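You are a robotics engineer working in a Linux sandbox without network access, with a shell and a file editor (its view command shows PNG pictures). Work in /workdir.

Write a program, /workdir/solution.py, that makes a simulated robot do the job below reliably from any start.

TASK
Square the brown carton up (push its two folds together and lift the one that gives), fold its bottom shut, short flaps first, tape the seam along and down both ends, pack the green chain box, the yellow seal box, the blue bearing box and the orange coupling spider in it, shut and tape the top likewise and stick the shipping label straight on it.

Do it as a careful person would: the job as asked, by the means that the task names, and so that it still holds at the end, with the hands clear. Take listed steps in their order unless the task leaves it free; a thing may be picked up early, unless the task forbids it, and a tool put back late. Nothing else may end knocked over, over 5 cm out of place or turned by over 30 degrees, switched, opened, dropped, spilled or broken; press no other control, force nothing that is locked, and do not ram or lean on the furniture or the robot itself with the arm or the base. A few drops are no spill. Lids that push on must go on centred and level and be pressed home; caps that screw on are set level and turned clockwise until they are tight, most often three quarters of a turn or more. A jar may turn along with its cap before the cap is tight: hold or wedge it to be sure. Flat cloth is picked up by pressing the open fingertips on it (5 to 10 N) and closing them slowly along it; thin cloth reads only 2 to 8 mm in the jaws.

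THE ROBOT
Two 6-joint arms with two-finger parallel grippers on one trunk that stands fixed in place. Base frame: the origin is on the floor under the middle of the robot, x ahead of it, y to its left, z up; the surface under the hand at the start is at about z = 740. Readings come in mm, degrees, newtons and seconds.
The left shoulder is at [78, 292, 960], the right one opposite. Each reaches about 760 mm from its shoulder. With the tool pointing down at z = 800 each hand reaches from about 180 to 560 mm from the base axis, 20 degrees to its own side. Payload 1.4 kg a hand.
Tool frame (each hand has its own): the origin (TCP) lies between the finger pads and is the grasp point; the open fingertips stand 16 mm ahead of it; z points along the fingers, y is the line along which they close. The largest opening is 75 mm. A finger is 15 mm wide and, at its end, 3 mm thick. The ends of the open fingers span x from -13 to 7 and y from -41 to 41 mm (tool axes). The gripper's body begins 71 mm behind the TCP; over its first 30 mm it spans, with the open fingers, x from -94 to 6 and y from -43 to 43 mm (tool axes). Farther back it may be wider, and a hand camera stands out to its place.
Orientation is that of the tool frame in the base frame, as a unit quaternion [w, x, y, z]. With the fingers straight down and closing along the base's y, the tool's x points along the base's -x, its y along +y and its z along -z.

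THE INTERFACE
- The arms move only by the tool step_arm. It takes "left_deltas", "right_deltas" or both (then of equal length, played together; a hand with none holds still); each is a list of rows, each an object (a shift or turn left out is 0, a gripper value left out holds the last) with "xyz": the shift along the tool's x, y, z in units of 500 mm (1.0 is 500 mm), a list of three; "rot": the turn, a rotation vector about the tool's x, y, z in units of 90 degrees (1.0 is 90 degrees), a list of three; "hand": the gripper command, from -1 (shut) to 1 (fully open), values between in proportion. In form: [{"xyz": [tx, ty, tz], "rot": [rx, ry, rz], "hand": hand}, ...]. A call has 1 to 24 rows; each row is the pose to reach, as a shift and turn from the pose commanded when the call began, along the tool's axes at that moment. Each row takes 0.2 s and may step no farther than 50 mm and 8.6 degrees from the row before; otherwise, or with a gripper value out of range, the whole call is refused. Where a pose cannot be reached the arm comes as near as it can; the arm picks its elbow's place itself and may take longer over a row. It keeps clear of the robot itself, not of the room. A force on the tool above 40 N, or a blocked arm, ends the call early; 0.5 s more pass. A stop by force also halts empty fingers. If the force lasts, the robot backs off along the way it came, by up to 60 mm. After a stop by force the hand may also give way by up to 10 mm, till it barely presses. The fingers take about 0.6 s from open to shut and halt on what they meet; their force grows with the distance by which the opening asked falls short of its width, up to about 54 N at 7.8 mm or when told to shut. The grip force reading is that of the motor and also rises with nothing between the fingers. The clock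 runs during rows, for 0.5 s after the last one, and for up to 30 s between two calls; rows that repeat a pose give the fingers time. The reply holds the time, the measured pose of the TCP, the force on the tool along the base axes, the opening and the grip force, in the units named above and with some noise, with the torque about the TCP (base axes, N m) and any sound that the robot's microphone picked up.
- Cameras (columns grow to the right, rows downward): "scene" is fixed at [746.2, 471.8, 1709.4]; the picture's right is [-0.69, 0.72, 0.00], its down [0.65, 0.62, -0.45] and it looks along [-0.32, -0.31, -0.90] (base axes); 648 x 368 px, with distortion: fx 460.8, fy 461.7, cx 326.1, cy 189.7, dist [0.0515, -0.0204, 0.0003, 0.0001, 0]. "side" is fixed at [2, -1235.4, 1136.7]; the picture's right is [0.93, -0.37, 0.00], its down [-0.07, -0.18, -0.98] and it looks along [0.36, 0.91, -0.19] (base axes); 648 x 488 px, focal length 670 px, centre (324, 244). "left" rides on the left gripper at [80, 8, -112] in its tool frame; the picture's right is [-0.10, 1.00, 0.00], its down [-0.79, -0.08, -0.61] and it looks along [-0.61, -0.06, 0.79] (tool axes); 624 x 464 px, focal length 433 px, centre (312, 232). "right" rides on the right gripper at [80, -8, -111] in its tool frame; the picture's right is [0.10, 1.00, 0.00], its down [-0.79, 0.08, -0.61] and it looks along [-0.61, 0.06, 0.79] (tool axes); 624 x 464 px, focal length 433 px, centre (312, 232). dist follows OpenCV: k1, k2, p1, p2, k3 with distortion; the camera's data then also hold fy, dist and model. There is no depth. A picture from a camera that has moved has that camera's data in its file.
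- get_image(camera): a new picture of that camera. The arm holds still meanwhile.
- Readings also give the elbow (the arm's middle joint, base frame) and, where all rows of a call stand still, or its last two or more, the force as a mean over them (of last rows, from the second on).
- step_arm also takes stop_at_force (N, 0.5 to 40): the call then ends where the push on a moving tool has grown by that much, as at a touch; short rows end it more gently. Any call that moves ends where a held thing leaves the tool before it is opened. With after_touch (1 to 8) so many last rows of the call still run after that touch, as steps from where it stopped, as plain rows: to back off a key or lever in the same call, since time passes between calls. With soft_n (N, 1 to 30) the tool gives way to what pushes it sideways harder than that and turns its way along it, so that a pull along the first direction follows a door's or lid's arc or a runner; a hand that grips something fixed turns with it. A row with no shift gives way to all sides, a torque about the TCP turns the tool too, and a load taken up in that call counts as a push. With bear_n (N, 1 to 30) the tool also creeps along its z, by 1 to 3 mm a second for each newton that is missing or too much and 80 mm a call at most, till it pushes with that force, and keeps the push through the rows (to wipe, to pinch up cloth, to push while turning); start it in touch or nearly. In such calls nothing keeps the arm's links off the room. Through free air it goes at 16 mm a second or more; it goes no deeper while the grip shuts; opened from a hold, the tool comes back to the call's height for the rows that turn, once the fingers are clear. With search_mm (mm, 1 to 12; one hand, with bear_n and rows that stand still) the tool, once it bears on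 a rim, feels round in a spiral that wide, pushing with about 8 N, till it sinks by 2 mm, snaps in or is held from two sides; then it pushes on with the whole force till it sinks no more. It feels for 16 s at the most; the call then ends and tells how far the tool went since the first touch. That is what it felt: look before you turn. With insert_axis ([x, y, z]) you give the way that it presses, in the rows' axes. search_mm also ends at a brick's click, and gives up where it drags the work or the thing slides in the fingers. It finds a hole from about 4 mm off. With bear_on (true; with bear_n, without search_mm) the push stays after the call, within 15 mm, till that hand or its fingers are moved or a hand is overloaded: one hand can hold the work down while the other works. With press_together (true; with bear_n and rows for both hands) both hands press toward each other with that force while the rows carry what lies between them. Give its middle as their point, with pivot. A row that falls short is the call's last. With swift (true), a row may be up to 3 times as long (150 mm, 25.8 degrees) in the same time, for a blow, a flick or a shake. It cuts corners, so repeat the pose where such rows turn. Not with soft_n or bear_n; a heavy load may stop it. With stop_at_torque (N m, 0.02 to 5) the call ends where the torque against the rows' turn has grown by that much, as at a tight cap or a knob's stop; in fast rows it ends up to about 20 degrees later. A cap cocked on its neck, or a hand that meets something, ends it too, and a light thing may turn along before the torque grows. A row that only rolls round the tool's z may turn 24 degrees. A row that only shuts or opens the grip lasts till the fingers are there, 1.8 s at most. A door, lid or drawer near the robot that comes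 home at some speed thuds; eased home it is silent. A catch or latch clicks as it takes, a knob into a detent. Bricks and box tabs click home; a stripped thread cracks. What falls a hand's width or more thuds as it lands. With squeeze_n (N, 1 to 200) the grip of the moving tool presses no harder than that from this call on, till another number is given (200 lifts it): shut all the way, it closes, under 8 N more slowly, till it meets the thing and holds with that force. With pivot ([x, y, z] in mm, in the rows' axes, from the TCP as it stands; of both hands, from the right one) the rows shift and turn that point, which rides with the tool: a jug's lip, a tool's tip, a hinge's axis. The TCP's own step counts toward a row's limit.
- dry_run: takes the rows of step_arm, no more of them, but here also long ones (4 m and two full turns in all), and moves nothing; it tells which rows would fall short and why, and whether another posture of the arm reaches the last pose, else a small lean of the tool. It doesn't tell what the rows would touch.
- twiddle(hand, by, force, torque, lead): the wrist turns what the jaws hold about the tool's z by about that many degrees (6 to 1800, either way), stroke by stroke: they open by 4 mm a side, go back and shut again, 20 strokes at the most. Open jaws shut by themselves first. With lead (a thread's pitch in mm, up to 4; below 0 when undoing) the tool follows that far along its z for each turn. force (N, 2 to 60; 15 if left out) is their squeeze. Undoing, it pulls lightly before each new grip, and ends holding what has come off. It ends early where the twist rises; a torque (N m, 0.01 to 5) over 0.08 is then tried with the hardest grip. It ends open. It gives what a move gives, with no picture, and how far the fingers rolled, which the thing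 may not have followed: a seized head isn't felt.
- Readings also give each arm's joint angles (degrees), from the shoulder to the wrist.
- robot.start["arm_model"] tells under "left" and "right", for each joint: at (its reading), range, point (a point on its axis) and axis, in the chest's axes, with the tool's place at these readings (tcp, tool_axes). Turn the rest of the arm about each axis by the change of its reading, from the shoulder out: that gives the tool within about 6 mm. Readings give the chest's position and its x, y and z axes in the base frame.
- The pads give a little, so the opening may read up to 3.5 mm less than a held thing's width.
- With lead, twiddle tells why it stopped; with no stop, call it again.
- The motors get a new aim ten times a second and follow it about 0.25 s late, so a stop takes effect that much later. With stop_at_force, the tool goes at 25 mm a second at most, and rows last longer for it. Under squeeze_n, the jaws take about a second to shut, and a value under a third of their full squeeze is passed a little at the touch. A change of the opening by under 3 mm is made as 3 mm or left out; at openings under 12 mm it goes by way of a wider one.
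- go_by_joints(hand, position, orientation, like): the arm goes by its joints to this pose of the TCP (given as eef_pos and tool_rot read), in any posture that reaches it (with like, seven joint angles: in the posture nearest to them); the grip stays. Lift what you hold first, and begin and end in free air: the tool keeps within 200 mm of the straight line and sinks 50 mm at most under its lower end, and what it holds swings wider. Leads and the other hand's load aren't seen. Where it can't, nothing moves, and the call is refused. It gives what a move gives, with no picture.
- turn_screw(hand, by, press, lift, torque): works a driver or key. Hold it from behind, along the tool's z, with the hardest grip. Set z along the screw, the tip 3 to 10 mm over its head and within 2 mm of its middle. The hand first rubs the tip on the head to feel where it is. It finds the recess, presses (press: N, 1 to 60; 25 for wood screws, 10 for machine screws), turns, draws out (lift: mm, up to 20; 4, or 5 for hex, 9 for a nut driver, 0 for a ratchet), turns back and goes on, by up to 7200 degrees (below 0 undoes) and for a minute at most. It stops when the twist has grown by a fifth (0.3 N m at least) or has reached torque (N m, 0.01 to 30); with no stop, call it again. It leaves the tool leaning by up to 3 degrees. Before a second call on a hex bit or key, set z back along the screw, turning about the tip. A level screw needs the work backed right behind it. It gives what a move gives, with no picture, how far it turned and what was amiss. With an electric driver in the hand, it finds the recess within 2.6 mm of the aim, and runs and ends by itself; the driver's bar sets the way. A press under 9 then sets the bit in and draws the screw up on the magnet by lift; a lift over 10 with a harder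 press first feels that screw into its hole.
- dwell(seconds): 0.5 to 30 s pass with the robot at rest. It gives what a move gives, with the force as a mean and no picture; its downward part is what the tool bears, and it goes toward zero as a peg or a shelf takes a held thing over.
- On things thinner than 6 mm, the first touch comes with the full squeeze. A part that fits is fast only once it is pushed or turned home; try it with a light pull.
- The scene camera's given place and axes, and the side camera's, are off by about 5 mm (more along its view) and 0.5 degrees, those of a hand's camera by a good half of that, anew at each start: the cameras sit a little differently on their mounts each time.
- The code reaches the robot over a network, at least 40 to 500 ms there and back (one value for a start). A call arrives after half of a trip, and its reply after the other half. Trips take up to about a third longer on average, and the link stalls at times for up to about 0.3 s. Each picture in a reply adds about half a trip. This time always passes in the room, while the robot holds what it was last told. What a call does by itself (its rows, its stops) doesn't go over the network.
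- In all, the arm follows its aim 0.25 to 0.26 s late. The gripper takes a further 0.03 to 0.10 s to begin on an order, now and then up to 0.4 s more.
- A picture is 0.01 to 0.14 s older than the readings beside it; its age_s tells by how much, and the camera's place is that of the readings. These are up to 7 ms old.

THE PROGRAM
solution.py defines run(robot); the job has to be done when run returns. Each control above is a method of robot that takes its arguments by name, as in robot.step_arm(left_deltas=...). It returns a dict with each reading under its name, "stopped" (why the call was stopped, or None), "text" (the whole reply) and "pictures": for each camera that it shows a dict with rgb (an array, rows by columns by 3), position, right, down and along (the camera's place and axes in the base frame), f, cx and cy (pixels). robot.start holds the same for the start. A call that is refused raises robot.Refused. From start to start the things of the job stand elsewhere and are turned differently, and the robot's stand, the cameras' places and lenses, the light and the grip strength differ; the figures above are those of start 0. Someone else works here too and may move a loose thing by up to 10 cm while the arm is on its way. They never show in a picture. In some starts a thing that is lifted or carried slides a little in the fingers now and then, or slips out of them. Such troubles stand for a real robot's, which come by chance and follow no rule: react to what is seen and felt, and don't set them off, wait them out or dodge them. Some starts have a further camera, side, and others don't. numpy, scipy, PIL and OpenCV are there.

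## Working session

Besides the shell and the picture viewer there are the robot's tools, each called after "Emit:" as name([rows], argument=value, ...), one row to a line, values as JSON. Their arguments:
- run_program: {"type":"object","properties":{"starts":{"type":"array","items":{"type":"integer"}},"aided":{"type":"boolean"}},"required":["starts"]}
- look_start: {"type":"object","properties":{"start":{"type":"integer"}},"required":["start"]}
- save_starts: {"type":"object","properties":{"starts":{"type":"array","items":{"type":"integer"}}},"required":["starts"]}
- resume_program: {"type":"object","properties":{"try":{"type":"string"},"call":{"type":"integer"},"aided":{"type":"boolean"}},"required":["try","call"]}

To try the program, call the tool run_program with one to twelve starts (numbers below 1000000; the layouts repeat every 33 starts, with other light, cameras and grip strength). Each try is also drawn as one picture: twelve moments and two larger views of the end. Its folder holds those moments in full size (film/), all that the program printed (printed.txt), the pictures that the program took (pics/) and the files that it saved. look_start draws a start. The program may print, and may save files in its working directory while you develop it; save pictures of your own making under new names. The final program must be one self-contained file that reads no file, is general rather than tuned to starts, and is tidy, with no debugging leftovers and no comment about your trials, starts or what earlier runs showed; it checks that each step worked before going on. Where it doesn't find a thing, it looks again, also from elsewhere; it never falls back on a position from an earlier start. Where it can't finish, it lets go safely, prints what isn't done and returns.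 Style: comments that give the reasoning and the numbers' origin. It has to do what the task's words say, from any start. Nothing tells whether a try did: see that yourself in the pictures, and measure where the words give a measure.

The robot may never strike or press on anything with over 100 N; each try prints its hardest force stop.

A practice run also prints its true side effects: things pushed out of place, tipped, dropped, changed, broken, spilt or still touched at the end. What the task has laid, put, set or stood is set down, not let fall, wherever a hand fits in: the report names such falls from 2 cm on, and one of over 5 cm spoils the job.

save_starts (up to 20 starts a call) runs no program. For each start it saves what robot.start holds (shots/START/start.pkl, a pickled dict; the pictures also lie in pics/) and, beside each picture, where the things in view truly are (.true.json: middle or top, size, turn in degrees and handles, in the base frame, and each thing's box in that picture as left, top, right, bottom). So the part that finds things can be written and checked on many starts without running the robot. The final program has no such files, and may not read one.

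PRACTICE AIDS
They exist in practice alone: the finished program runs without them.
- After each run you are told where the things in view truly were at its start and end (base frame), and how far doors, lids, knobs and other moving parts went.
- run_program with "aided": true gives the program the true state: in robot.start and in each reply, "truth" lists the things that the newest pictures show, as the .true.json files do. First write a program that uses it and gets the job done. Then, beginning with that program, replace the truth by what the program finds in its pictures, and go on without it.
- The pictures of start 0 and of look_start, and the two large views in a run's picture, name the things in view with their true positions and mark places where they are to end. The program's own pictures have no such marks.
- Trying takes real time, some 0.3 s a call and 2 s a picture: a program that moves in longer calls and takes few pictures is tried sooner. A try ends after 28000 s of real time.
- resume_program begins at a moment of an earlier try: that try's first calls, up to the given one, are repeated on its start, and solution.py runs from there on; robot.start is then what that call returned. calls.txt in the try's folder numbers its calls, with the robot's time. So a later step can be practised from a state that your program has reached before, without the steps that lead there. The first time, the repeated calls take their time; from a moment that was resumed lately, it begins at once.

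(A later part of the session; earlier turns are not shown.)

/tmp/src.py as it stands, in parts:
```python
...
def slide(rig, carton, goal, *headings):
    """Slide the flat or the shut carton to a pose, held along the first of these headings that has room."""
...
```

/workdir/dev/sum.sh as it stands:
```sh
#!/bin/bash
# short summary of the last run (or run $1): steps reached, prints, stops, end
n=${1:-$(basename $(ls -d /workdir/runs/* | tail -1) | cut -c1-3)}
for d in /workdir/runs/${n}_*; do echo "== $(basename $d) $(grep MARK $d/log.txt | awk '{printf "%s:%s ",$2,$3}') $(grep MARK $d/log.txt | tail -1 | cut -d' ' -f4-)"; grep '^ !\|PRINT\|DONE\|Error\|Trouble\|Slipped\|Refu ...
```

```bash
cd /workdir
cat src/a_base.py src/i_square.py src/j_tip.py src/k_flaps.py
```

```text
"""Erect a flat carton, tape its bottom, pack it, tape its top and label it.

The arms' readings are off by some degrees, so both arms are first calibrated on pictures of the flat carton. From
then on everything is found with the hand cameras, by fitting block models to the edges in their pictures. The joints
are soft: a push is made by commanding the hand beyond its aim by as much as the joints will give. The carton is
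worked on at one spot that both hands reach, and is looked at after every step; JOB, at the end, lists the steps.

Lengths are in mm, angles in degrees, forces in N, all in the robot's base frame.
"""
import math
from itertools import islice

import cv2
import numpy as np
from scipy.optimize import least_squares
from scipy.spatial.transform import Rotation

X, Y, Z = np.eye(3)
TABLE = 740.0


class Trouble(Exception):
    """A step did not work and could not be made to."""


class Slipped(Trouble):
    """A held thing has left the fingers."""


# ------------------------------------------------------------------ geometry

def vec(*numbers):
    return np.array(numbers, float)


def unit(v):
    v = np.asarray(v, float)
    return v / np.linalg.norm(v, axis=-1, keepdims=True)


def norm(v):
    return np.linalg.norm(v, axis=-1)


def sin(degrees):
    return np.sin(np.radians(degrees))


def cos(degrees):
    return np.cos(np.radians(degrees))


def wrap(degrees, period=360):
    return (degrees + period / 2) % period - period / 2


def heading(degrees):
    return vec(cos(degrees), sin(degrees), 0)


def bearing(v):
    return math.degrees(math.atan2(v[1], v[0]))


def turn(rotvec):
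    """Matrix of a rotation vector given in degrees."""
    return Rotation.from_rotvec(np.radians(rotvec)).as_matrix()


def rotvec(R):
    return np.degrees(Rotation.from_matrix(R).as_rotvec())


def frame(z, x=None, y=None):
    """Axes (as columns) with this z and with x or y as near to the given one as can be."""
    z = unit(z)
    if x is None:
        x = np.cross(y, z)
    x = unit(x - z * (x @ z))
    return np.column_stack([x, np.cross(z, x), z])


class Box:
    """An obstacle: middle, half sizes and axes."""

    def __init__(self, middle, half, axes=np.eye(3)):
        self.middle, self.half, self.axes = vec(*middle), vec(*half), axes

    def distance(self, points):
        d = np.abs((points - self.middle) @ self.axes) - self.half
        return norm(np.maximum(d, 0)) + np.minimum(d.max(-1), 0)


# ----------------------------------------------------------------- squaring up

def at_fold(arm, carton, point, force=None, tilt=42, pitch=0, opening=5):
    """Aim that sets the upper edge of the fingertips on a point of a fold; a flat face would lock the fold."""
    R = tool(carton.pose[2] - 90, -pitch, tilt * arm.side)
    opening = opening if arm.name == 'right' else 0
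    return at_tip(point + (3 + opening / 2) * arm.side * R[:, 1], R, opening, force)


def fold_point(arm):
    return arm.tip - (3 + arm.opening / 2) * arm.side * arm.pose[1][:, 1]


def take_folds(rig, carton, tilt):
    """Bring the fingertips up against both folds. The push has a lever of only 3 mm there and must meet the hinge
    lines within 2 mm. They lie 3.4 and 8.6 mm high, so the tips slide in along the bench, the left ones shut
    and the right ones 5 mm apart: tilted, their upper edges then have just these heights."""
    def aims(gap, up, down=0, push=0):
        return {arm: at_fold(arm, carton, vec(*carton.pose[:2], levels[arm] + up) - along * arm.side * (half + gap),
                             along * arm.side * push - Z * down, tilt) for arm in rig.arms}

    along, half = carton.axes[:, 0], (LONG + SHORT * cos(carton.opened[0])) / 2
    levels = {rig.left: TABLE + 6 * sin(tilt), rig.right: TABLE + 11 * sin(tilt)}
    best_ways(rig, carton, [{arm: [aim] for arm, aim in aims(18, 0).items()}])
    bring(rig, aims(18, 55))
    rig.move(aims(18, 10), 15)
    rig.settle(aims(18, 10))
    touch_bench(rig)
    levels = {arm: fold_point(arm)[2] for arm in rig.arms}
    if carton.opened[0] > 4:
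        levels[rig.right] += SHORT * (sin(carton.opened[0]) - sin(2)) + 2
    rig.move(aims(12, 0, 1.5), 5, hold=1)
    rig.move({arm: [aims(0, 0, 1.5, push)[arm] for push in (0, 6)] for arm in rig.arms}, 4, hold=1)


def push_folds(rig, carton, tilt):
    """Push the folds together and lift the right one. Returns the left fold's place if the carton opens."""
    left, right = rig.arms
    a, c = fold_point(left), fold_point(right)

    def push(rise, force):
        low = a + Z * 5 * (rise > 0)
        line = unit(vec(*c[:2], max(c[2], a[2] + 5 + rise)) - low)
        return {left: at_fold(left, carton, low, line * force, tilt),
                right: at_fold(right, carton, low + line * norm(c - a), -line * force, tilt)}

    # Lifted, the upper layer's weight no longer holds it shut, and it gives at 10 to 13 N; over 22 the tips slip.
    for force in (7, 10, 13, 16):
        rig.move(push(28, force), 8, hold=2)
    before = norm(left.tip - right.tip)
    for force in (10, 19):
        rig.move(push(95, force), 8, hold=2)
        # Opened that far, the folds are 20 mm closer; far more means that a tip has slipped off.
        closer = before - norm(left.tip - right.tip)
        if closer > 11:
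            return a if closer < 55 and fold_point(left)[2] < a[2] + 35 else None
    rig.move(push(95, 6), 12)
    rig.move(push(0, 4), 10)
    return None


def swing_open(rig, carton, a):
    """Lead the right fold round the lower corner till the carton leans over to the left as far as it goes (135
    degrees): from there it springs back to about square."""
    left, right = rig.arms
    along = carton.axes[:, 0]

    def corner(angle, reach=SHORT):
        return a + along * (LONG + reach * cos(angle)) + Z * reach * sin(angle)

    def lead(angle, push, press):
        force = unit(a - corner(angle)) * push + unit(corner(angle, 0) - corner(angle)) * press
        share = np.clip((angle - 45) / 45, 0, 1)
        return at_fold(right, carton, corner(angle, SHORT + 3 * share), force, 42 - 10 * share, 15 * share)

    def lean_on(angle, press, reach=SHORT + 4):
        return at_fold(right, carton, corner(angle, reach), -Z * press - along * press / 9, 32, 15)

    stages = ((50, 7, 2), (60, 5, 3), (70, 4, 5), (80, 4, 7), (90, 3, 9))
    rig.move({left: [at_fold(left, carton, a + Z, along * push) for _, push, _ in stages],
              right: [lead(*stage) for stage in stages]}, 10, hold=1)
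    rig.move({left: [at_fold(left, carton, a - along * 15 + Z * 4),
                     at_fold(left, carton, a - along * 40 + Z * 90, tilt=25)],
              right: [lean_on(92, 10)] * 2}, 14)
    rig.go(left, REST, 75)
    rig.move({right: [lean_on(angle, 9) for angle in range(100, 141, 10)]}, 8)
    rig.wait(7)
    rig.move({right: [lean_on(angle, 3) for angle in range(130, 95, -10)]
              + [lean_on(90, 0, SHORT + 8), lean_on(82, 0, SHORT + 20), lean_on(80, 0, SHORT + 60)]}, 10)
    carton.pose[:2], carton.opened[0] = (a + along * LONG / 2)[:2], 88


def square_up(rig, carton):
    """Open the flat carton to a square tube; after a miss the fingertips meet the folds a little higher or lower."""
    tilts = [42, 47, 37, 42, 52]
    while carton.opened[0] < 75:
        if not tilts:
            raise Trouble('the folds did not give')
        take_folds(rig, carton, tilts[0])
        a = push_folds(rig, carton, tilts.pop(0))
        if a is not None:
            swing_open(rig, carton, a)
            watch(rig, carton, opened=8)
            continue
        backs = {arm: fold_point(arm) - carton.axes[:, 0] * arm.side * 15 for arm in rig.arms}
        rig.move({arm: [at_fold(arm, carton, back + Z * up) for up in (0, 60)] for arm, back in backs.items()}, 12)
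        carton.opened[0] = 6
        watch(rig, carton, opened=6)
        slide_flat(rig, carton)


# ---------------------------------------------------------------- turning over

def tipping(rig, carton, place, pitch, swing, roll, nearer):
    """Ways to take the carton between the shut fingertips by its left and right walls, turn it over by a quarter,
    near side up, and set it down at a place; and the carton as it then lies. Pressed at the walls' middles, it does
    not shear; `nearer` moves the tips from there toward the side that ends on top. The wrists turn it by `swing`
    degrees in the air, which is as far as they go, and then roll it the rest of the way over its lowest edge."""
    start, across = carton.middle, bearing(carton.wall(Y)[2])
    ahead, corners = heading(across - 90), carton.corners() - start
    edge = ahead * (corners @ ahead).max() + Z * (TABLE - start[2])

    def turned(angle):
        return turn(Z * (90 - across) * min(1, angle / swing)) @ turn(heading(across) * angle)

    def aim(arm, angle, rise, gap=0, force=0):
        _, wall, out = carton.wall(Y * arm.side)
        spin, share = turned(angle), min(1, angle / swing)
        foot = (1 - share) * (start + edge) + share * (place + turned(90) @ edge)
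        R = turned(min(angle, swing)) @ tool(across + 90, -pitch, roll * arm.side)
        point = vec(*foot[:2], TABLE + rise) + spin @ (wall - start - edge + out * (BOARD / 2 + gap) - ahead * nearer)
        return at_tip(point + 3 * arm.side * R[:, 1], R, 0, -spin @ out * force)

    ways = {arm: [aim(arm, 0, 0, 32), aim(arm, 0, 0, 14), aim(arm, 0, 0, 0, 1), aim(arm, 0, 0, 0, 8)]
            + [aim(arm, angle, 18, 0, 8) for angle in np.linspace(0, swing, 8)]
            + [aim(arm, angle, -3, 0, 8) for angle in np.linspace(swing, 90, 4)]
            + [aim(arm, 90, -1, 2), aim(arm, 90, 0, 15), aim(arm, 90, 0, 30)] for arm in rig.arms}
    return ways, Carton((*place[:2], 0), turned(90) @ carton.axes, carton.opened[0], carton.flaps)


def tip_over(rig, carton, places, nearer=0):
    """Turn the carton over by a quarter, to the first of these places that the hands reach with ease."""
    best = (-2, None, None)
    for place in places:
        for swing in (84, 74, 64):
            options = [tipping(rig, carton, place, pitch, swing, roll, nearer)
                       for roll in (38, 46) for pitch in (60, 70, 50, 80)]
            ways, room = roomiest(rig, carton, [ways for ways, _ in options])
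            if best[0] < 8 and room > best[0] + 2:
                best = room, ways, options[0][1]
        if best[0] >= 8:
            break
    _, ways, after = best
    if ways is None:
        raise Trouble('there is no room to turn the carton over')
    bring(rig, part(ways, 0))
    rig.move(part(ways, 1), 15)
    rig.settle(part(ways, 1), 2.5, 2)
    rig.move(stretch(ways, 2, 4), 8, hold=1)
    rig.move(stretch(ways, 4, -7), 14, hold=1)
    rig.move(stretch(ways, -7, -3), 6, hold=1)
    rig.move(stretch(ways, -3), 10)
    before = carton.moved(after.pose + (0, 0, carton.pose[2]))
    carton.pose, carton.attitude = after.pose, after.attitude
    watch(rig, carton, opened=3, flaps=3 * (carton.flaps < 45), otherwise=[before])


def stand(rig, carton, bottom):
    """Tip the carton till its bottom faces up (1) or down (-1)."""
    for _ in range(6):
        if carton.axes[2, 2] * bottom > 0.9:
            return
        lying = abs(carton.axes[2, 2]) < 0.5
        # Its far side must stay clear of the card, and its near side on the bench.
        x = max(rig.bench.spot[0] - 20 * (not lying), rig.bench.front + 120)
        tip_over(rig, carton, [vec(x + dx, 20, TABLE) for dx in (0, -20)], 20 * (lying and bottom < 0))
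    raise Trouble('the carton could not be turned over')


# ----------------------------------------------------------------------- flaps

def turning(rig, carton, place, spin, along, side, lean, shift):
    """The left hand's way to take the standing carton by a flap that runs along a heading, and slide and spin it."""
    start, (_, hinge, _) = carton.middle, carton.flap(heading(along + side))

    def aim(share, up, opening):
        tip = hinge - start + Z * (FLAP - 26 + up) + heading(along) * shift
        middle, turned = vec(*(start + (place - start) * share)[:2], start[2]), turn(Z * spin * share)
        return at_tip(middle + turned @ tip, turned @ tool(along, -lean), opening)

    return {rig.left: [aim(0, 60, 36), aim(0, 0, 36)] + [aim(share, 0, 0) for share in np.linspace(0, 1, 8)]
            + [aim(1, 0, 36), aim(1, 60, 36)]}


def turn_to(rig, carton, seam):
    """Bring the standing carton to the work spot, with its length along the heading `seam`."""
    place = rig.bench.spot
    for _ in range(4):
        was = carton.lengthwise(seam)
        spin = seam - was
        if abs(spin) < 7 and norm((place - carton.middle)[:2]) < 15:
            return
        ways = best_ways(rig, carton, [
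            turning(rig, carton, place, spin, along, side, lean, shift) for along in was + vec(0, 180, 90, 270)
            for shift in (20, -20, -50) for lean in (35, 45, 25) for side in (90, -90)
            if carton.flaps[carton.flap(heading(along + side))[0]] < 15])
        bring(rig, part(ways, 0))
        rig.settle(part(ways, 0), 2.5, 2)
        rig.move(part(ways, 1), 12)
        rig.grip(rig.left, 0, squeeze_n=18)
        rig.move(stretch(ways, 2, -2), 16, hold=1)
        rig.settle(part(ways, -3), 2.5, 1)
        rig.grip(rig.left, 36, squeeze_n=200)
        rig.move(part(ways, -1), 15)
        carton.pose = vec(*place[:2], carton.pose[2] + spin)
        watch(rig, carton, opened=3, flaps=upper_flaps(carton, 3, 0))
    raise Trouble('the carton could not be turned')


def upper_flaps(carton, long, short):
    """A value for each of the eight flaps: these for the upper ones, 0 for the lower."""
    return np.roll([long, short, long, short, 0, 0, 0, 0], 4 * int(carton.axes[2, 2] < 0))


def on_flap(hinge, inward, angle, reach, off=0.0):
    """A point on or off a flap's outer face, and the way to push there."""
    normal = inward * cos(angle) - Z * sin(angle)
    return hinge + (inward * sin(angle) + Z * cos(angle)) * reach - normal * (BOARD / 2 + off), normal


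def creasing(arm, carton, overfold, pitch):
    """One hand's way to fold a short flap. A crease springs back by over 60 degrees, so the inner finger leads the
    flap into the carton, the outer one goes down outside the wall, and the two pinch the crease."""
    k, hinge, inward = carton.flap(Y * arm.side)
    near = bearing(inward) - 90 * arm.side
    R, hinge = tool(near, -pitch), hinge + heading(near) * 15
    jaws, depth = 64, 28

    def lead(angle, off=0, force=5):
        point, normal = on_flap(hinge, inward, angle, 52, off)
        return at_tip(point - inward * (jaws / 2 + 3), R, jaws, normal * force)

    def pinch(opening, outside):
        return at_tip(hinge - Z * depth + inward * (opening / 2 - outside), R, opening, -Z * 4)

    first = max(0, carton.flaps[k] - 15)
    shut = BOARD + (BOARD + depth * sin(180 - overfold)) / cos(180 - overfold) - 2.5
    above, away = (at_tip(hinge + Z * 110 + inward * inside, tool(near, -pitch - 14), jaws) for inside in (-55, 16))
    return ([above if first < 30 else away, lead(first, 24 if first < 30 else 10, 0), lead(first, 6, 1)]
            + [lead(angle) for angle in np.linspace(first + 10, 100, 7)]
            + [pinch(jaws, 16), pinch(40, 7), pinch(shut, 2), pinch(40, 7), pinch(jaws, 16)]
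            + [lead(100, 0, 3), lead(75, 10, 0), away])


def fold_short_flaps(rig, carton):
    """Fold both short flaps till they stay level: below 85 degrees they would jam the long ones."""
    overfold = {arm: 157 for arm in rig.arms}
    for _ in range(4):
        ways = best_ways(rig, carton, [{arm: creasing(arm, carton, overfold[arm], pitch) for arm in rig.arms}
                                       for pitch in (17, 22)])
        bring(rig, part(ways, 0))
        rig.move(part(ways, 1), 15)
        rig.settle(part(ways, 1), 2.0, 2)
        rig.move(stretch(ways, 2, -7), 9, hold=1)
        rig.move(stretch(ways, -7, -5), 4, hold=8, squeeze_n=200)
        rig.move(stretch(ways, -5), 10)
        numbers = {arm: carton.flap(Y * arm.side)[0] for arm in rig.arms}
        carton.flaps[list(numbers.values())] = 88
        watch(rig, carton, opened=3, flaps=upper_flaps(carton, 3, 12))
        if all(carton.flaps[k] > 84.5 for k in numbers.values()):
            return
        for arm, k in numbers.items():
            overfold[arm] = np.clip(overfold[arm] + 91 - carton.flaps[k], 130, 172)
    raise Trouble('the short flaps do not stay folded')


def fold_long_flap(rig, carton, arm):
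    """Push a long flap shut while the other hand backs the light carton at the wall just opposite. The flap takes
    up to 9 N, and the tip slides on it unless the push is square to it. So the hand goes in small steps, each from
    the angle reached and with the force that it took."""
    seam, back = carton.lengthwise(SEAM), rig.other(arm)
    _, hinge, inward = carton.flap(heading(seam - 90 * arm.side))

    def aims(tools, angle, force=0, off=0, up=0, slid=0):
        reach = np.interp(angle, (30, 80), (58, 48))
        point, normal = on_flap(hinge + Z * up + inward * slid, inward, angle, reach, off + 2)
        wall = hinge + inward * (SHORT + 1.5 * BOARD + 2 + off + slid * (off > 0)) + Z * (up - 16)
        return {arm: at_tip(point, tools[arm], 0, normal * force),
                back: at_tip(wall, tools[back], 0, -inward * force * max(0.15, cos(angle)))}

    def ways(pitch, roll):
        tools = {hand: tool(seam, -pitch, roll * hand.side) for hand in rig.arms}
        stages = [aims(tools, 0, 0, 30, 30), aims(tools, 0, 0, 14)] + [aims(tools, angle, 7) for angle in (0, 45, 90)]
        return {hand: [stage[hand] for stage in stages] for hand in rig.arms}

    way = best_ways(rig, carton, [ways(pitch, roll) for pitch in (30, 40, 20) for roll in (42, 36, 50)])
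    tools = {hand: way[hand][0].R for hand in rig.arms}
    bring(rig, part(way, 0))
    rig.move(part(way, 1), 12)
    rig.settle(part(way, 1), 2.0, 2)
    angle, force, slid = 0, 2.0, 0
    for _ in range(32):
        goal = min(90, angle + np.interp(angle, (25, 50), (6, 12)))
        rig.move(aims(tools, goal, force, slid=slid), 6)
        slid = (back.tip - hinge) @ inward - (SHORT + 1.5 * BOARD + 2)
        inside, high = (arm.tip - hinge) @ inward - slid, (arm.tip - hinge)[2]
        angle = math.degrees(math.atan2(inside, high)) + 3
        if angle > 84 or not 25 < math.hypot(inside, high) < FLAP + 4:
            break
        force = np.clip(force + 0.25 * (goal - angle), 2, 13)
    if angle > 84:
        rig.move(aims(tools, 92, 9, slid=slid), 6, hold=8)
    stages = [aims(tools, angle * 0.75, 2, slid=slid), aims(tools, angle * 0.5, 0, 8, slid=slid),
              aims(tools, angle * 0.4, 0, 40, 25)]
    rig.move({hand: [stage[hand] for stage in stages] for hand in rig.arms}, 10)
    carton.pose[:2] += inward[:2] * slid


def fold_long_flaps(rig, carton):
    """Crease both long flaps. They spring back to about 52 degrees, from where one hand can shut both."""
    for _ in range(5):
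        flaps = {arm: carton.flap(heading(SEAM - 90 * arm.side))[0] for arm in rig.arms}
        left = [arm for arm, k in flaps.items() if carton.flaps[k] < 43]
        if not left:
            return
        for arm in left:
            fold_long_flap(rig, carton, arm)
            carton.flaps[flaps[arm]] = 52
        watch(rig, carton, opened=3, flaps=upper_flaps(carton, 12, 0))
    raise Trouble('the long flaps do not fold')
```

```bash
cd /workdir; cat src/l_tape.py src/e_things.py
```

```text
# -------------------------------------------------------------------- taping

DOWN = 50.0     # how far the tape goes down the end walls; the card shows about 45 mm


class InHand:
    """The gun as it sits in a hand: `slip` holds how far the grasp is shifted and turned, in the gun's axes."""

    def __init__(self, arm, planned):
        self.arm, self.planned, self.slip = arm, planned, np.zeros(6)
        self.beside = []

    @property
    def grasp(self):
        return Grasp(self.planned.p + self.slip[:3], turn(self.slip[3:]) @ self.planned.R)

    def point(self, local):
        (p, R), grasp = self.arm.pose, self.grasp
        return p + R @ grasp.R.T @ (local - grasp.p)

    def blocks(self):
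        axes = self.arm.pose[1] @ self.grasp.R.T
        return self.beside + [(self.point(middle - Z * TABLE), axes @ own, half)
                              for middle, own, half in Thing('tape gun').blocks()]

    def measure(self, rig, carton, sides):
        """Measure it against the carton, with both in the other hand's pictures: the tape sticks only within about
        10 mm of the seam, and the two arms together err as much. False if it is not made out."""
        gun = [self.point(vec(x, y, 29)) for x, y in ((108, -60), (100, -40), (55, -30), (0, -55), (0, 55))]
        top = patch(carton.middle + Z * HINGE[LONG], (LONG / 2, SHORT / 2), carton.lengthwise(0), 3)
        points, shots = np.vstack([gun * 2, top]), []
        for side in sides:
            shots.append(look(rig, rig.other(self.arm), points, (330, 440), 32, side, unlike=shots))
        cameras = [(shot.wobble, 4 * WOBBLE) for shot in shots] + [(carton.flaps, upper_flaps(carton, 3, 0))]
        fit(shots, carton, cameras, (24, 16, 10, 6, 4))
        self.beside = []
        for k, span in ((4, 30), (0, 24), (1, 14), (4, 30)):
            sweep(shots, self, self.slip, k, np.arange(-span, span + 1, 2.0))
        slip = [(self.slip, vec(8, 8, 8, 0.7, 4, 1.5))]
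        share = fit(shots, self, slip, (12, 8, 5, 3), 5.0)
        self.beside = carton.blocks()
        return min(share, fit(shots, self, slip + cameras[:-1], (4, 3, 3), 5.0)) > 0.42


def round_the_spot(rig):
    """What the standing carton and the fingers at it need of the bench."""
    return [Box(rig.bench.spot, (170, 190, 100))]


def take_gun(rig, gun):
    """Pick the gun up for taping, after laying it elsewhere if that grasp cannot be made where it lies."""
    for _ in range(5):
        try:
            if not usable(rig, rig.right, gun, [TAPING_GRASP]):
                set_aside(rig, rig.right, gun, carrying_grasps(), round_the_spot(rig), [TAPING_GRASP])
            if pick(rig, rig.right, gun, TAPING_GRASP):
                return InHand(rig.right, TAPING_GRASP)
        except Slipped:
            recover(rig, rig.right, gun)
    raise Trouble('the tape gun could not be picked up')


def park_gun(rig, gun):
    _, pose = plan_move(rig, rig.right, gun, [TAPING_GRASP], round_the_spot(rig), carrying_grasps()[:8:2])
    put(rig, rig.right, gun.pose.copy() if pose is None else pose)


class Stroke:
    """The gun's way over the carton. Places are those of the roller's axis: `u` along the seam from its middle,
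    `z` above the carton's top. The gun leans toward where it goes; `push` acts that way and `press` downward."""

    END = LONG / 2 + BOARD + ROLLER_RADIUS

    def __init__(self, rig, carton, held):
        self.rig, self.carton, self.held = rig, carton, held
        self.seam = carton.lengthwise(SEAM)
        self.along, self.top = heading(self.seam), carton.middle + Z * (HINGE[LONG] + BOARD)

    def aim(self, u, z, lean, push=0, press=0):
        axes = frame(np.cross(Z, self.along), x=-Z * cos(lean) - self.along * sin(lean))
        force = self.along * push - Z * press
        # The pads let the roller give way by 1.7 mm a newton, which the readings do not show.
        roller = self.top + self.along * u + Z * z + axes[:, 1] * 1.7 * (force @ axes[:, 1])
        aim = self.held.grasp.aim(roller - axes @ ROLLER, axes)
        aim.pushes = [(roller, force), (roller - axes @ (ROLLER + (20, 10, -29)), Z * GUN_WEIGHT)]
        return aim

    def roll(self, *stages, step=5, steer=0.6):
        """Go through the stages and trim out the roller's error across its push (sideways by the share `steer`).
        Returns how far it has gone beyond the last one along the push."""
        arm = self.rig.right
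        if not self.rig.move({arm: [self.aim(*stage) for stage in stages]}, step, hold=1):
            raise Trouble('the tape gun was stopped')
        roller, force = self.aim(*stages[-1]).pushes[0]
        error, way = roller - self.held.point(ROLLER), force / max(norm(force), 0.01)
        aside = heading(self.seam - 90)
        trim = 0.6 * (error - way * (error @ way)) + (steer - 0.6) * aside * (error @ aside)
        self.rig.correct(arm, np.clip(trim, -5, 5))
        return -error @ way

    def hold(self, u, aside, tools, opening, touch):
        """Press the flaps down with the left hand at a point of the top, from the height at which it will `touch`
        them; their springs take about 15 N. Returns its aim there."""
        rig, arm = self.rig, self.rig.left
        point = self.top + self.along * u + heading(self.seam - 90) * aside
        ways = best_ways(rig, self.carton, [
            {arm: [at_tip(point + Z * up, tool(self.seam, -pitch, roll), opening, -Z * force)
                   for up, force in ((touch + 45, 0), (touch + 22, 0), (touch, 0), (touch * 0.7, 6), (0, 17))]}
            for pitch, roll in tools])
        rig.go(arm, ways[arm][0])
        rig.move(part(ways, 1), 12)
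        rig.settle(part(ways, 1), 2.0, 2)
        rig.move(stretch(ways, 2, 5), 7, hold=2)
        # A carton that stands on its flaps sways with the hand, and is led back.
        sway = np.clip(point - arm.tip, -10, 10) * (1, 1, 0) * (self.carton.axes[2, 2] > 0)
        rig.correct(arm, sway + Z * np.clip((arm.force[2] - 20) / 3, -3, 5))
        rig.move(part(ways, 4), 4, hold=1)
        return ways[arm][4]

    def let_go(self, hold):
        """Take the left hand off, away from the gun that leans over it."""
        tip = hold.pushes[0][0]
        way = [at_tip(tip + self.along * u + Z * up, hold.R) for u, up in ((4, 10), (35, 24), (60, 55))]
        self.rig.move({self.rig.left: way}, 10)

    def asides(self):
        """Go on as before, then to either side of that, then as before again; and listen from now on."""
        self.rig.heard.clear()
        for shift in (0, -8, 16, -8):
            self.top = self.top + heading(self.seam - 90) * shift
            yield

    def up_the_wall(self):
        """Start the tape low on the far end wall, and bring it up and over the edge."""
        radius = ROLLER_RADIUS
        self.roll((-self.END - 25, -DOWN, 12), step=12)
        # The wall is up to 10 mm from where it is reckoned. The tape is heard ripping off the roll once it sticks;
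        # a roller that is held back by 5 mm without that sound stands beside the middle.
        for _ in self.asides():
            self.roll((-self.END - 14, -DOWN, 12))
            for u in vec(-3, 1, 5, 9, 13, 17) - self.END:
                if self.roll((u, -DOWN, 12, 3.5)) < -5 or self.rig.hears('rip'):
                    break
            if self.rig.hears('rip'):
                break
        u += 2
        self.roll((u, -DOWN / 2, 12, 3.5), step=4)
        # The roller would leap over the edge and leave a gap, so it is lifted over it and set down just behind it.
        edge = u + radius + np.clip(self.roll((u, -4, 12, 3.5), step=4) / 2, -6, 6)
        self.roll((u, 4, 12, 1.5), (u - 4, radius + 6, 12), (edge + 8, radius + 8, 12), step=4)
        for _ in range(4):
            self.top -= Z * self.roll((edge + 8, radius, 12, 0, 3.5), step=3, steer=0.2) / 2
            if (self.held.point(ROLLER) - self.top) @ self.along < edge + 11:
                break

    def along_the_top(self, *places):
        """Roll along the seam, following the top's height."""
        for u, lean in places:
            self.top -= Z * self.roll((u, ROLLER_RADIUS, lean, 0, 4))

    def down_the_wall(self):
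        """Roll on till the roller drops over the near edge, and then down that wall. Returns its `u` there."""
        for u in np.arange(-20, 20, 4) + self.END:
            if self.roll((u, ROLLER_RADIUS, 48, 0, 4), step=4, steer=0.1) > 9:
                break
        else:
            raise Trouble('the roller does not find the edge')
        # Pushed at the wall, the leaning gun rides up by some 10 mm, and must not get back on the edge.
        for _ in self.asides():
            u = self.END - 3
            self.roll((u + 5, -18, 48), step=4)
            for z, push in ((-18, 2.5), (-20, 3.5), (-DOWN * 0.7, 3.5), (-DOWN, 3.5)):
                u -= self.roll((u, z, 48, -push), step=4)
            # There is a rip for every 20 mm that are laid.
            if self.rig.hears('rip') > 1:
                break
        return u

    def cut(self, u):
        """Tip the gun toward the wall till its blade, 25 mm ahead of the roller, parts the tape."""
        for lean in range(44, 19, -4):
            self.rig.heard.clear()
            self.roll((u - ROLLER_RADIUS + max(ROLLER_RADIUS, 25 * cos(lean) - 11 * sin(lean)), -DOWN, lean, -2))
            if self.rig.hears('snap'):
                break
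        self.roll((self.END + 30, -30, 30))
        self.roll((self.END + 40, 60, 25), step=15)

    def run(self):
        """One strip, from the far wall to the near one. The left hand holds both flaps shut till the tape does,
        and then keeps the carton from sliding."""
        rig, ready = self.rig, (-self.END - 25, 40, 12)
        rig.go(rig.right, self.aim(-self.END - 40, 50, 12))
        self.roll(ready)
        self.roll(ready)
        for sides in ((5, -35), (-10, -50)):
            if self.held.measure(rig, self.carton, self.seam + vec(*sides)):
                break
            self.held.slip[:] = 0
        # The fingers, 62 mm apart, meet the sloping flaps 44 mm from their hinges.
        slope = 90 - self.carton.flaps[upper_flaps(self.carton, 1, 0) > 0].mean()
        hold = self.hold(80, 0, [(35, 0), (45, 0), (25, 0)], 62, min(44 * sin(slope) / cos(slope), 48))
        # Standing on its flaps, the carton yields to that hand by some 4 mm.
        self.top -= heading(self.seam - 90) * 4 * (self.carton.axes[2, 2] > 0)
        self.up_the_wall()
        self.along_the_top((-75, 14), (-48, 14))
        self.let_go(hold)
        hold = self.hold(-10, 58, [(pitch, roll) for pitch in (25, 35, 15) for roll in (24, 32)], 0, 0)
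        self.along_the_top((-20, 15), (10, 22), (38, 32), (65, 41), (88, 48))
        self.cut(self.down_the_wall())
        self.let_go(hold)


def shows_tape(rig, arm, carton, points, out):
    """Whether the strip covers these points of the face that looks `out`. It is redder and yellower than the card
    beside it by 0.7 to 1.6, but gloss can hide that from one side."""
    across, shots = heading(carton.lengthwise(SEAM) + 90), []
    while len(points) and len(shots) < 4:
        # The strip is 48 mm wide, and the seam's own crack shows through its middle.
        places = points[:, None] + across * vec(-16, -12, -8, 8, 12, 16, -50, -42, -34, 34, 42, 50)[:, None]
        shot = look(rig, arm, np.vstack([*places[:, [6, 11]], carton.middle + Z * 50]), (260, 400),
                    50 if out is Z else 15, facing=out, unlike=shots)
        fit([shot], carton, [(shot.wobble, 3 * WOBBLE)], (10, 6, 4))
        pixels = project(shot.camera, places.reshape(-1, 3))[0].reshape(len(points), -1, 2)
        warmth = shot.sample(shot.tones, pixels)[..., 1:].sum(-1)
        taped = (np.median(warmth[:, :6], 1) - np.median(warmth[:, 6:], 1) > 0.3) & lookup(shot.clear, pixels).all(1)
        points, shots = points[~taped], shots + [shot]
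    return not len(points)


def bare_stretches(rig, carton):
    """Those of the seam and the end walls under it that lack tape."""
    along, top = heading(carton.lengthwise(SEAM)), carton.middle + Z * (HINGE[LONG] + BOARD)
    stretches = {'seam': (rig.left, Z, top + np.linspace(-96, 96, 25)[:, None] * along)}
    for name, arm, out in (('near end', rig.left, along), ('far end', rig.right, -along)):
        stretches[name] = arm, out, top + out * (LONG / 2 + BOARD) - np.linspace(12, 36, 5)[:, None] * Z
    return [name for name, (arm, out, points) in stretches.items() if not shows_tape(rig, arm, carton, points, out)]


def tape_seam(rig, carton):
    """Tape the upper seam and look at the strip; if a stretch is bare, lay another over it."""
    gun, longs = rig.gun, upper_flaps(carton, 1, 0) > 0
    for _ in range(3):
        rig.go(rig.left, REST)
        held = take_gun(rig, gun)
        Stroke(rig, carton, held).run()
        park_gun(rig, gun)
        carton.flaps[longs] = 90
        watch(rig, carton)
        bare = bare_stretches(rig, carton)
        if not bare:
            break
        if 'seam' in bare:
            watch(rig, carton, flaps=12 * longs)
    if carton.flaps[longs].max() < 80:
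        raise Trouble('the tape does not hold the flaps')
    carton.flaps[upper_flaps(carton, 1, 1) > 0] = 90
    rig.doubts += [f'tape on the {name} at the {"bottom" if carton.axes[2, 2] > 0 else "top"}' for name in bare]


# -------------------------------------------------------------------- things

# The carton as measured in pictures: inside sizes, board, hinge heights above its middle, flaps.
LONG, SHORT, BOARD = 210.0, 150.0, 3.4
HINGE = {LONG: 50.5, SHORT: 46.5}
FLAP, SLOT = 74.5, 3.5


def carton_blocks(middle, axes, opened, flaps):
    """Walls and flaps of a carton. Its x runs along the long walls and its z through the tube; `opened` is the
    angle between its walls, and `flaps` holds the angles of the four flaps at +z, then of those at -z."""
    corners = [s * LONG / 2 * X + t * SHORT / 2 * heading(opened) for s, t in ((-1, -1), (1, -1), (1, 1), (-1, 1))]
    walls, leaves = [], [[], []]
    for k, length in enumerate((LONG, SHORT, LONG, SHORT)):
        a, b = corners[k], corners[(k + 1) % 4]
        along = (b - a) / length
        out = vec(along[1], -along[0], 0)
        centre = (a + b) / 2 + out * BOARD / 2
        walls.append((centre, vec(along, out, Z).T, (length / 2, BOARD / 2, HINGE[length])))
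        for end, up in enumerate((Z, -Z)):
            angle = flaps[4 * end + k]
            way, face = cos(angle) * up - sin(angle) * out, cos(angle) * out + sin(angle) * up
            leaves[end].append((centre + up * HINGE[length] + way * FLAP / 2, vec(along, face, way).T,
                                (length / 2 - SLOT, BOARD / 2, FLAP / 2)))
    return [(middle + axes @ c, axes @ R, half) for c, R, half in walls + leaves[0] + leaves[1]]


class Carton:
    """The carton at pose (x, y, yaw). `attitude` holds its axes at yaw 0; its z points to its bottom flaps.
    It starts flat, with its walls 2 degrees apart, as the folds do not shut quite."""

    name = 'carton'

    def __init__(self, pose, attitude=vec(X, Z, -Y).T, opened=2.0, flaps=(0,) * 8):
        self.pose, self.attitude, self.opened, self.flaps = vec(*pose), attitude, vec(opened), vec(*flaps)

    def moved(self, pose):
        return Carton(pose, self.attitude, self.opened[0], self.flaps)

    @property
    def axes(self):
        return turn(Z * self.pose[2]) @ self.attitude

    def blocks(self):
        blocks = carton_blocks(vec(*self.pose[:2], 0), self.axes, self.opened[0], self.flaps)
        rise = TABLE - min(middle[2] - np.abs(axes[2]) @ half for middle, axes, half in blocks)
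        return [(middle + Z * rise, axes, half) for middle, axes, half in blocks]

    @property
    def middle(self):
        return np.mean([wall[0] for wall in self.blocks()[:4]], 0)

    def corners(self):
        signs = vec(*((a, b, c) for a in (-1, 1) for b in (-1, 1) for c in (-1, 1)))
        return np.concatenate([middle + signs * half @ axes.T for middle, axes, half in self.blocks()])

    def boxes(self):
        local = self.corners() @ self.axes
        return [Box(self.axes @ (local.max(0) + local.min(0)) / 2, np.ptp(local, axis=0) / 2, self.axes)]

    def points(self):
        return self.corners()[::3]

    def wall(self, towards):
        """The wall that faces most nearly that way: its number, its middle and its outward normal."""
        walls = self.blocks()[:4]
        k = int(np.argmax([axes[:, 1] @ towards for _, axes, _ in walls]))
        return k, walls[k][0], walls[k][1][:, 1]

    def flap(self, towards):
        """That wall's upper flap on the standing carton: its number, its hinge's middle and the way inward."""
        k, middle, out = self.wall(towards)
        return k + 4 * (self.axes[2, 2] < 0), middle + Z * HINGE[(LONG, SHORT)[k % 2]], -out

    def lengthwise(self, near):
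        """The heading of its length, of the two the one nearer to `near`."""
        return near + wrap(bearing(self.axes[:, 0]) - near, 180)


def rectangle(length, width, x=0.0, y=0.0):
    return lambda u, v: (np.abs(u - x) < length / 2) & (np.abs(v - y) < width / 2)


# Colours as tests on (lightness, redness, yellowness, glare); limits from pictures in many lights.
COLOURS = {
    'brown': lambda light, red, yellow, _: (np.abs(red) < 0.3) & (yellow > -0.3) & (yellow < 0.45),
    'card': lambda light, red, yellow, _: (np.abs(red + 0.05) < 0.25) & (yellow > 0.09) & (yellow < 0.45),
    'green': lambda light, red, yellow, _: (red < -0.9) & (yellow > -0.4),
    'yellow': lambda light, red, yellow, _: (yellow > 0.5) & (red < 0.1),
    'blue': lambda light, red, yellow, _: (red < -0.8) & (yellow < -0.75),
    'orange': lambda light, red, yellow, _: (red > 0.35) & (yellow > 0.2),
    'red': lambda light, red, yellow, _: (red > 0.6) & (yellow < 0.15),
    'white': lambda light, red, yellow, _: (light > 0.1) & (red < -0.25) & (red > -0.9) & (yellow < -0.1),
    'grey': lambda light, red, yellow, _: (light < 0.05) & (red < -0.35) & (red > -1.1) & (yellow < -0.25),
}
GLOSSY = ('yellow', 'orange')


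def glossy(colour):
    """Gloss washes yellow and orange out in about half of the views from above, but then they outshine the bench."""
    return lambda *tones: COLOURS[colour](*tones) | (tones[3] > 0.12) & (tones[1] > -0.75) & (colour in GLOSSY)


# The goods: colour, length, width, height.
GOODS = {'green chain box': ('green', 100, 50, 24), 'yellow seal box': ('yellow', 88, 48, 30),
         'blue bearing box': ('blue', 55, 55, 20), 'orange coupling spider': ('orange', 54, 52, 18)}
LABEL_LENGTH, LABEL_WIDTH, LABEL_HEIGHT = 114.0, 76.0, 75.0
# The tape gun's x runs along its handle toward the roller, from the roll's middle; it lies on its steel plate.
HANDLE_Y, HANDLE_HEIGHT = -26.0, 28.0
ROLLER, ROLLER_RADIUS, GUN_WEIGHT = vec(108, -60, 29), 12.0, 4.1


def disc(radius):
    return lambda u, v: np.hypot(u, v) < radius


class Kind:
    """What a loose thing looks like.

    parts: its blocks as (x, y, turn, length, width, foot, top); marks: its coloured patches as (colour, height,
    outline); period: the turn after which it looks the same; bulk: boxes round it as (x, y, length, width, top);
    width and squeeze: how thick it is where it is gripped, and how hard."""

    def __init__(self, parts, marks, period, bulk, width=0, squeeze=0):
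        self.parts, self.marks, self.period, self.bulk = parts, marks, period, bulk
        self.width, self.squeeze = width, squeeze


def good_kind(colour, length, width, height):
    """The spider is three crossed bars; the other goods are plain boxes, which a light grip does not crush."""
    bulk = [(0, 0, length, width, height)]
    if colour == 'orange':
        legs = [(0, 0, angle, length, 10.2, 0, height) for angle in (0, 60, 120)]
        return Kind(legs, [(colour, height - 4, disc(24))], 60, bulk, 48, 10)
    return Kind([(0, 0, 0, length, width, 0, height)], [(colour, height - 4, rectangle(length, width))],
                90 if length == width else 180, bulk, width, 12)


KINDS = {name: good_kind(*good) for name, good in GOODS.items()}
KINDS['tape gun'] = Kind(
    [(-122, HANDLE_Y, 0, 125, 18, 12, 44)] + [(0, 0, angle, 108, 19, 5, 52) for angle in range(0, 180, 20)]
    + [(*ROLLER[:2], angle, 23, 7.6, 5, 53) for angle in range(0, 180, 36)],
    [('red', 38, rectangle(125, 24, -122, HANDLE_Y)), ('red', 52, disc(37))], 360,
    [(-122, HANDLE_Y, 126, 22, 45), (-8, 0, 128, 110, 58), (75, -45, 94, 60, 54)], 23, 200)
# The feeder's origin is its label's middle, and its x runs from the label's free end to the stuck one.
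KINDS['label feeder'] = Kind(
    [(27, 0, 0, 108, 116, 0, 74), (-31, 0, 0, 8, 98, 71, 74), (0, 0, 0, LABEL_LENGTH, LABEL_WIDTH, 74.8, 75.2)],
    [('white', 75, rectangle(LABEL_LENGTH, LABEL_WIDTH)),
     ('grey', 74, lambda u, v: rectangle(108, 116, 27)(u, v) & ~rectangle(LABEL_LENGTH, LABEL_WIDTH)(u, v))], 360,
    [(12, 0, 138, 116, 76)])
KINDS['label'] = Kind([(0, 0, 0, LABEL_LENGTH, LABEL_WIDTH, 0, 0.4)],
                      [('white', 0, rectangle(LABEL_LENGTH, LABEL_WIDTH))], 180,
                      [(0, 0, LABEL_LENGTH, LABEL_WIDTH, 0.4)])


class Thing:
    """A loose thing at pose (x, y, yaw) on a level `ground`; `home` is the pose from which it was first taken."""

    def __init__(self, name, ground=TABLE):
        self.name, self.ground, self.pose, self.home = name, ground, vec(0, 0, 0), None

    @property
    def kind(self):
        return KINDS[self.name]

    @property
    def axes(self):
        return turn(Z * self.pose[2])

    def point(self, x=0.0, y=0.0, z=0.0):
        return vec(*self.pose[:2], self.ground) + self.axes @ vec(x, y, z)

    def blocks(self):
        return [(self.point(x, y, (foot + top) / 2), turn(Z * (self.pose[2] + angle)),
                 (length / 2, width / 2, (top - foot) / 2))
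                for x, y, angle, length, width, foot, top in self.kind.parts]

    def boxes(self):
        return [Box(self.point(x, y, top / 2), (length / 2, width / 2, top / 2), self.axes)
                for x, y, length, width, top in self.kind.bulk]

    def points(self):
        """Points spread over its top, for a camera to aim at."""
        return np.concatenate([patch(box.middle + Z * box.half[2], box.half, self.pose[2], 3) for box in self.boxes()])

    def suggest(self, shots, plan, allowed):
        """Poses at which its colours fit well, each with its score. Glare misleads, so what rests on it counts half."""
        yaws = self.pose[2] + np.arange(-self.kind.period / 2, self.kind.period / 2, 6)
        size = max(norm(vec(abs(x) + length / 2, abs(y) + width / 2)) for x, y, length, width, _ in self.kind.bulk)
        for weight, test in ((1, COLOURS.get), (0.5, glossy))[:1 + (self.kind.marks[0][0] in GLOSSY)]:
            marks = [(plan.share(shots, self.ground + height, test(colour)), outline)
                     for colour, height, outline in self.kind.marks]
            for score, pose in islice(plan.match(marks, yaws, size + 5 * plan.cell, allowed), 4):
                if score > 0.06:
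                    yield weight * score, pose

    def pin(self, shot, pose):
        """Refine a pose on the edges in a shot; returns the share of edges found, and the new pose."""
        self.pose[:], swing, wobble = pose, 30 if self.kind.period < 180 else 12, shot.wobble.copy()
        search([shot], self, 27.5, np.arange(-swing, swing + 1, 3), 2.5, 6.0)
        share = fit([shot], self, [(self.pose, vec(5, 5, 4)), (shot.wobble, RANGING)], (8, 5, 3, 3), 4.0)
        shot.wobble[:] = wobble
        return share, self.pose.copy()

    def locate(self, shots, plan, allowed):
        """Find it in the shots: its colours suggest places, and its edges decide. Chance alone puts about 45 % of
        them on some edge, and that is what those out of view count. If it is not found, it keeps its pose."""
        found = [(0, self.pose.copy())]
        for score, self.pose[:] in list(self.suggest(shots, plan, allowed)):
            pose, seen = self.pose.copy(), {shot: shot.shows(self.points(), shot.camera).mean() for shot in shots}
            views = sorted((shot for shot in shots if seen[shot] > 0.6),
                           key=lambda shot: norm(shot.camera[0] - self.point()))
            pins = {shot: self.pin(shot, pose) for shot in views[:3]}
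            edges = sum(0.45 + (pins[shot][0] - 0.45) * seen[shot] for shot in pins) / max(len(pins), 1)
            pose = np.median([pinned for _, pinned in pins.values()] + [pose] * (len(pins) != 1), 0)
            if edges + 0.3 * score > 0.68 and allowed.flat[norm(plan.xy - pose[:2]).argmin()]:
                found.append((edges + 0.6 * score, pose))
        self.pose[:] = max(found, key=lambda place: place[0])[1]
        return len(found) > 1
```

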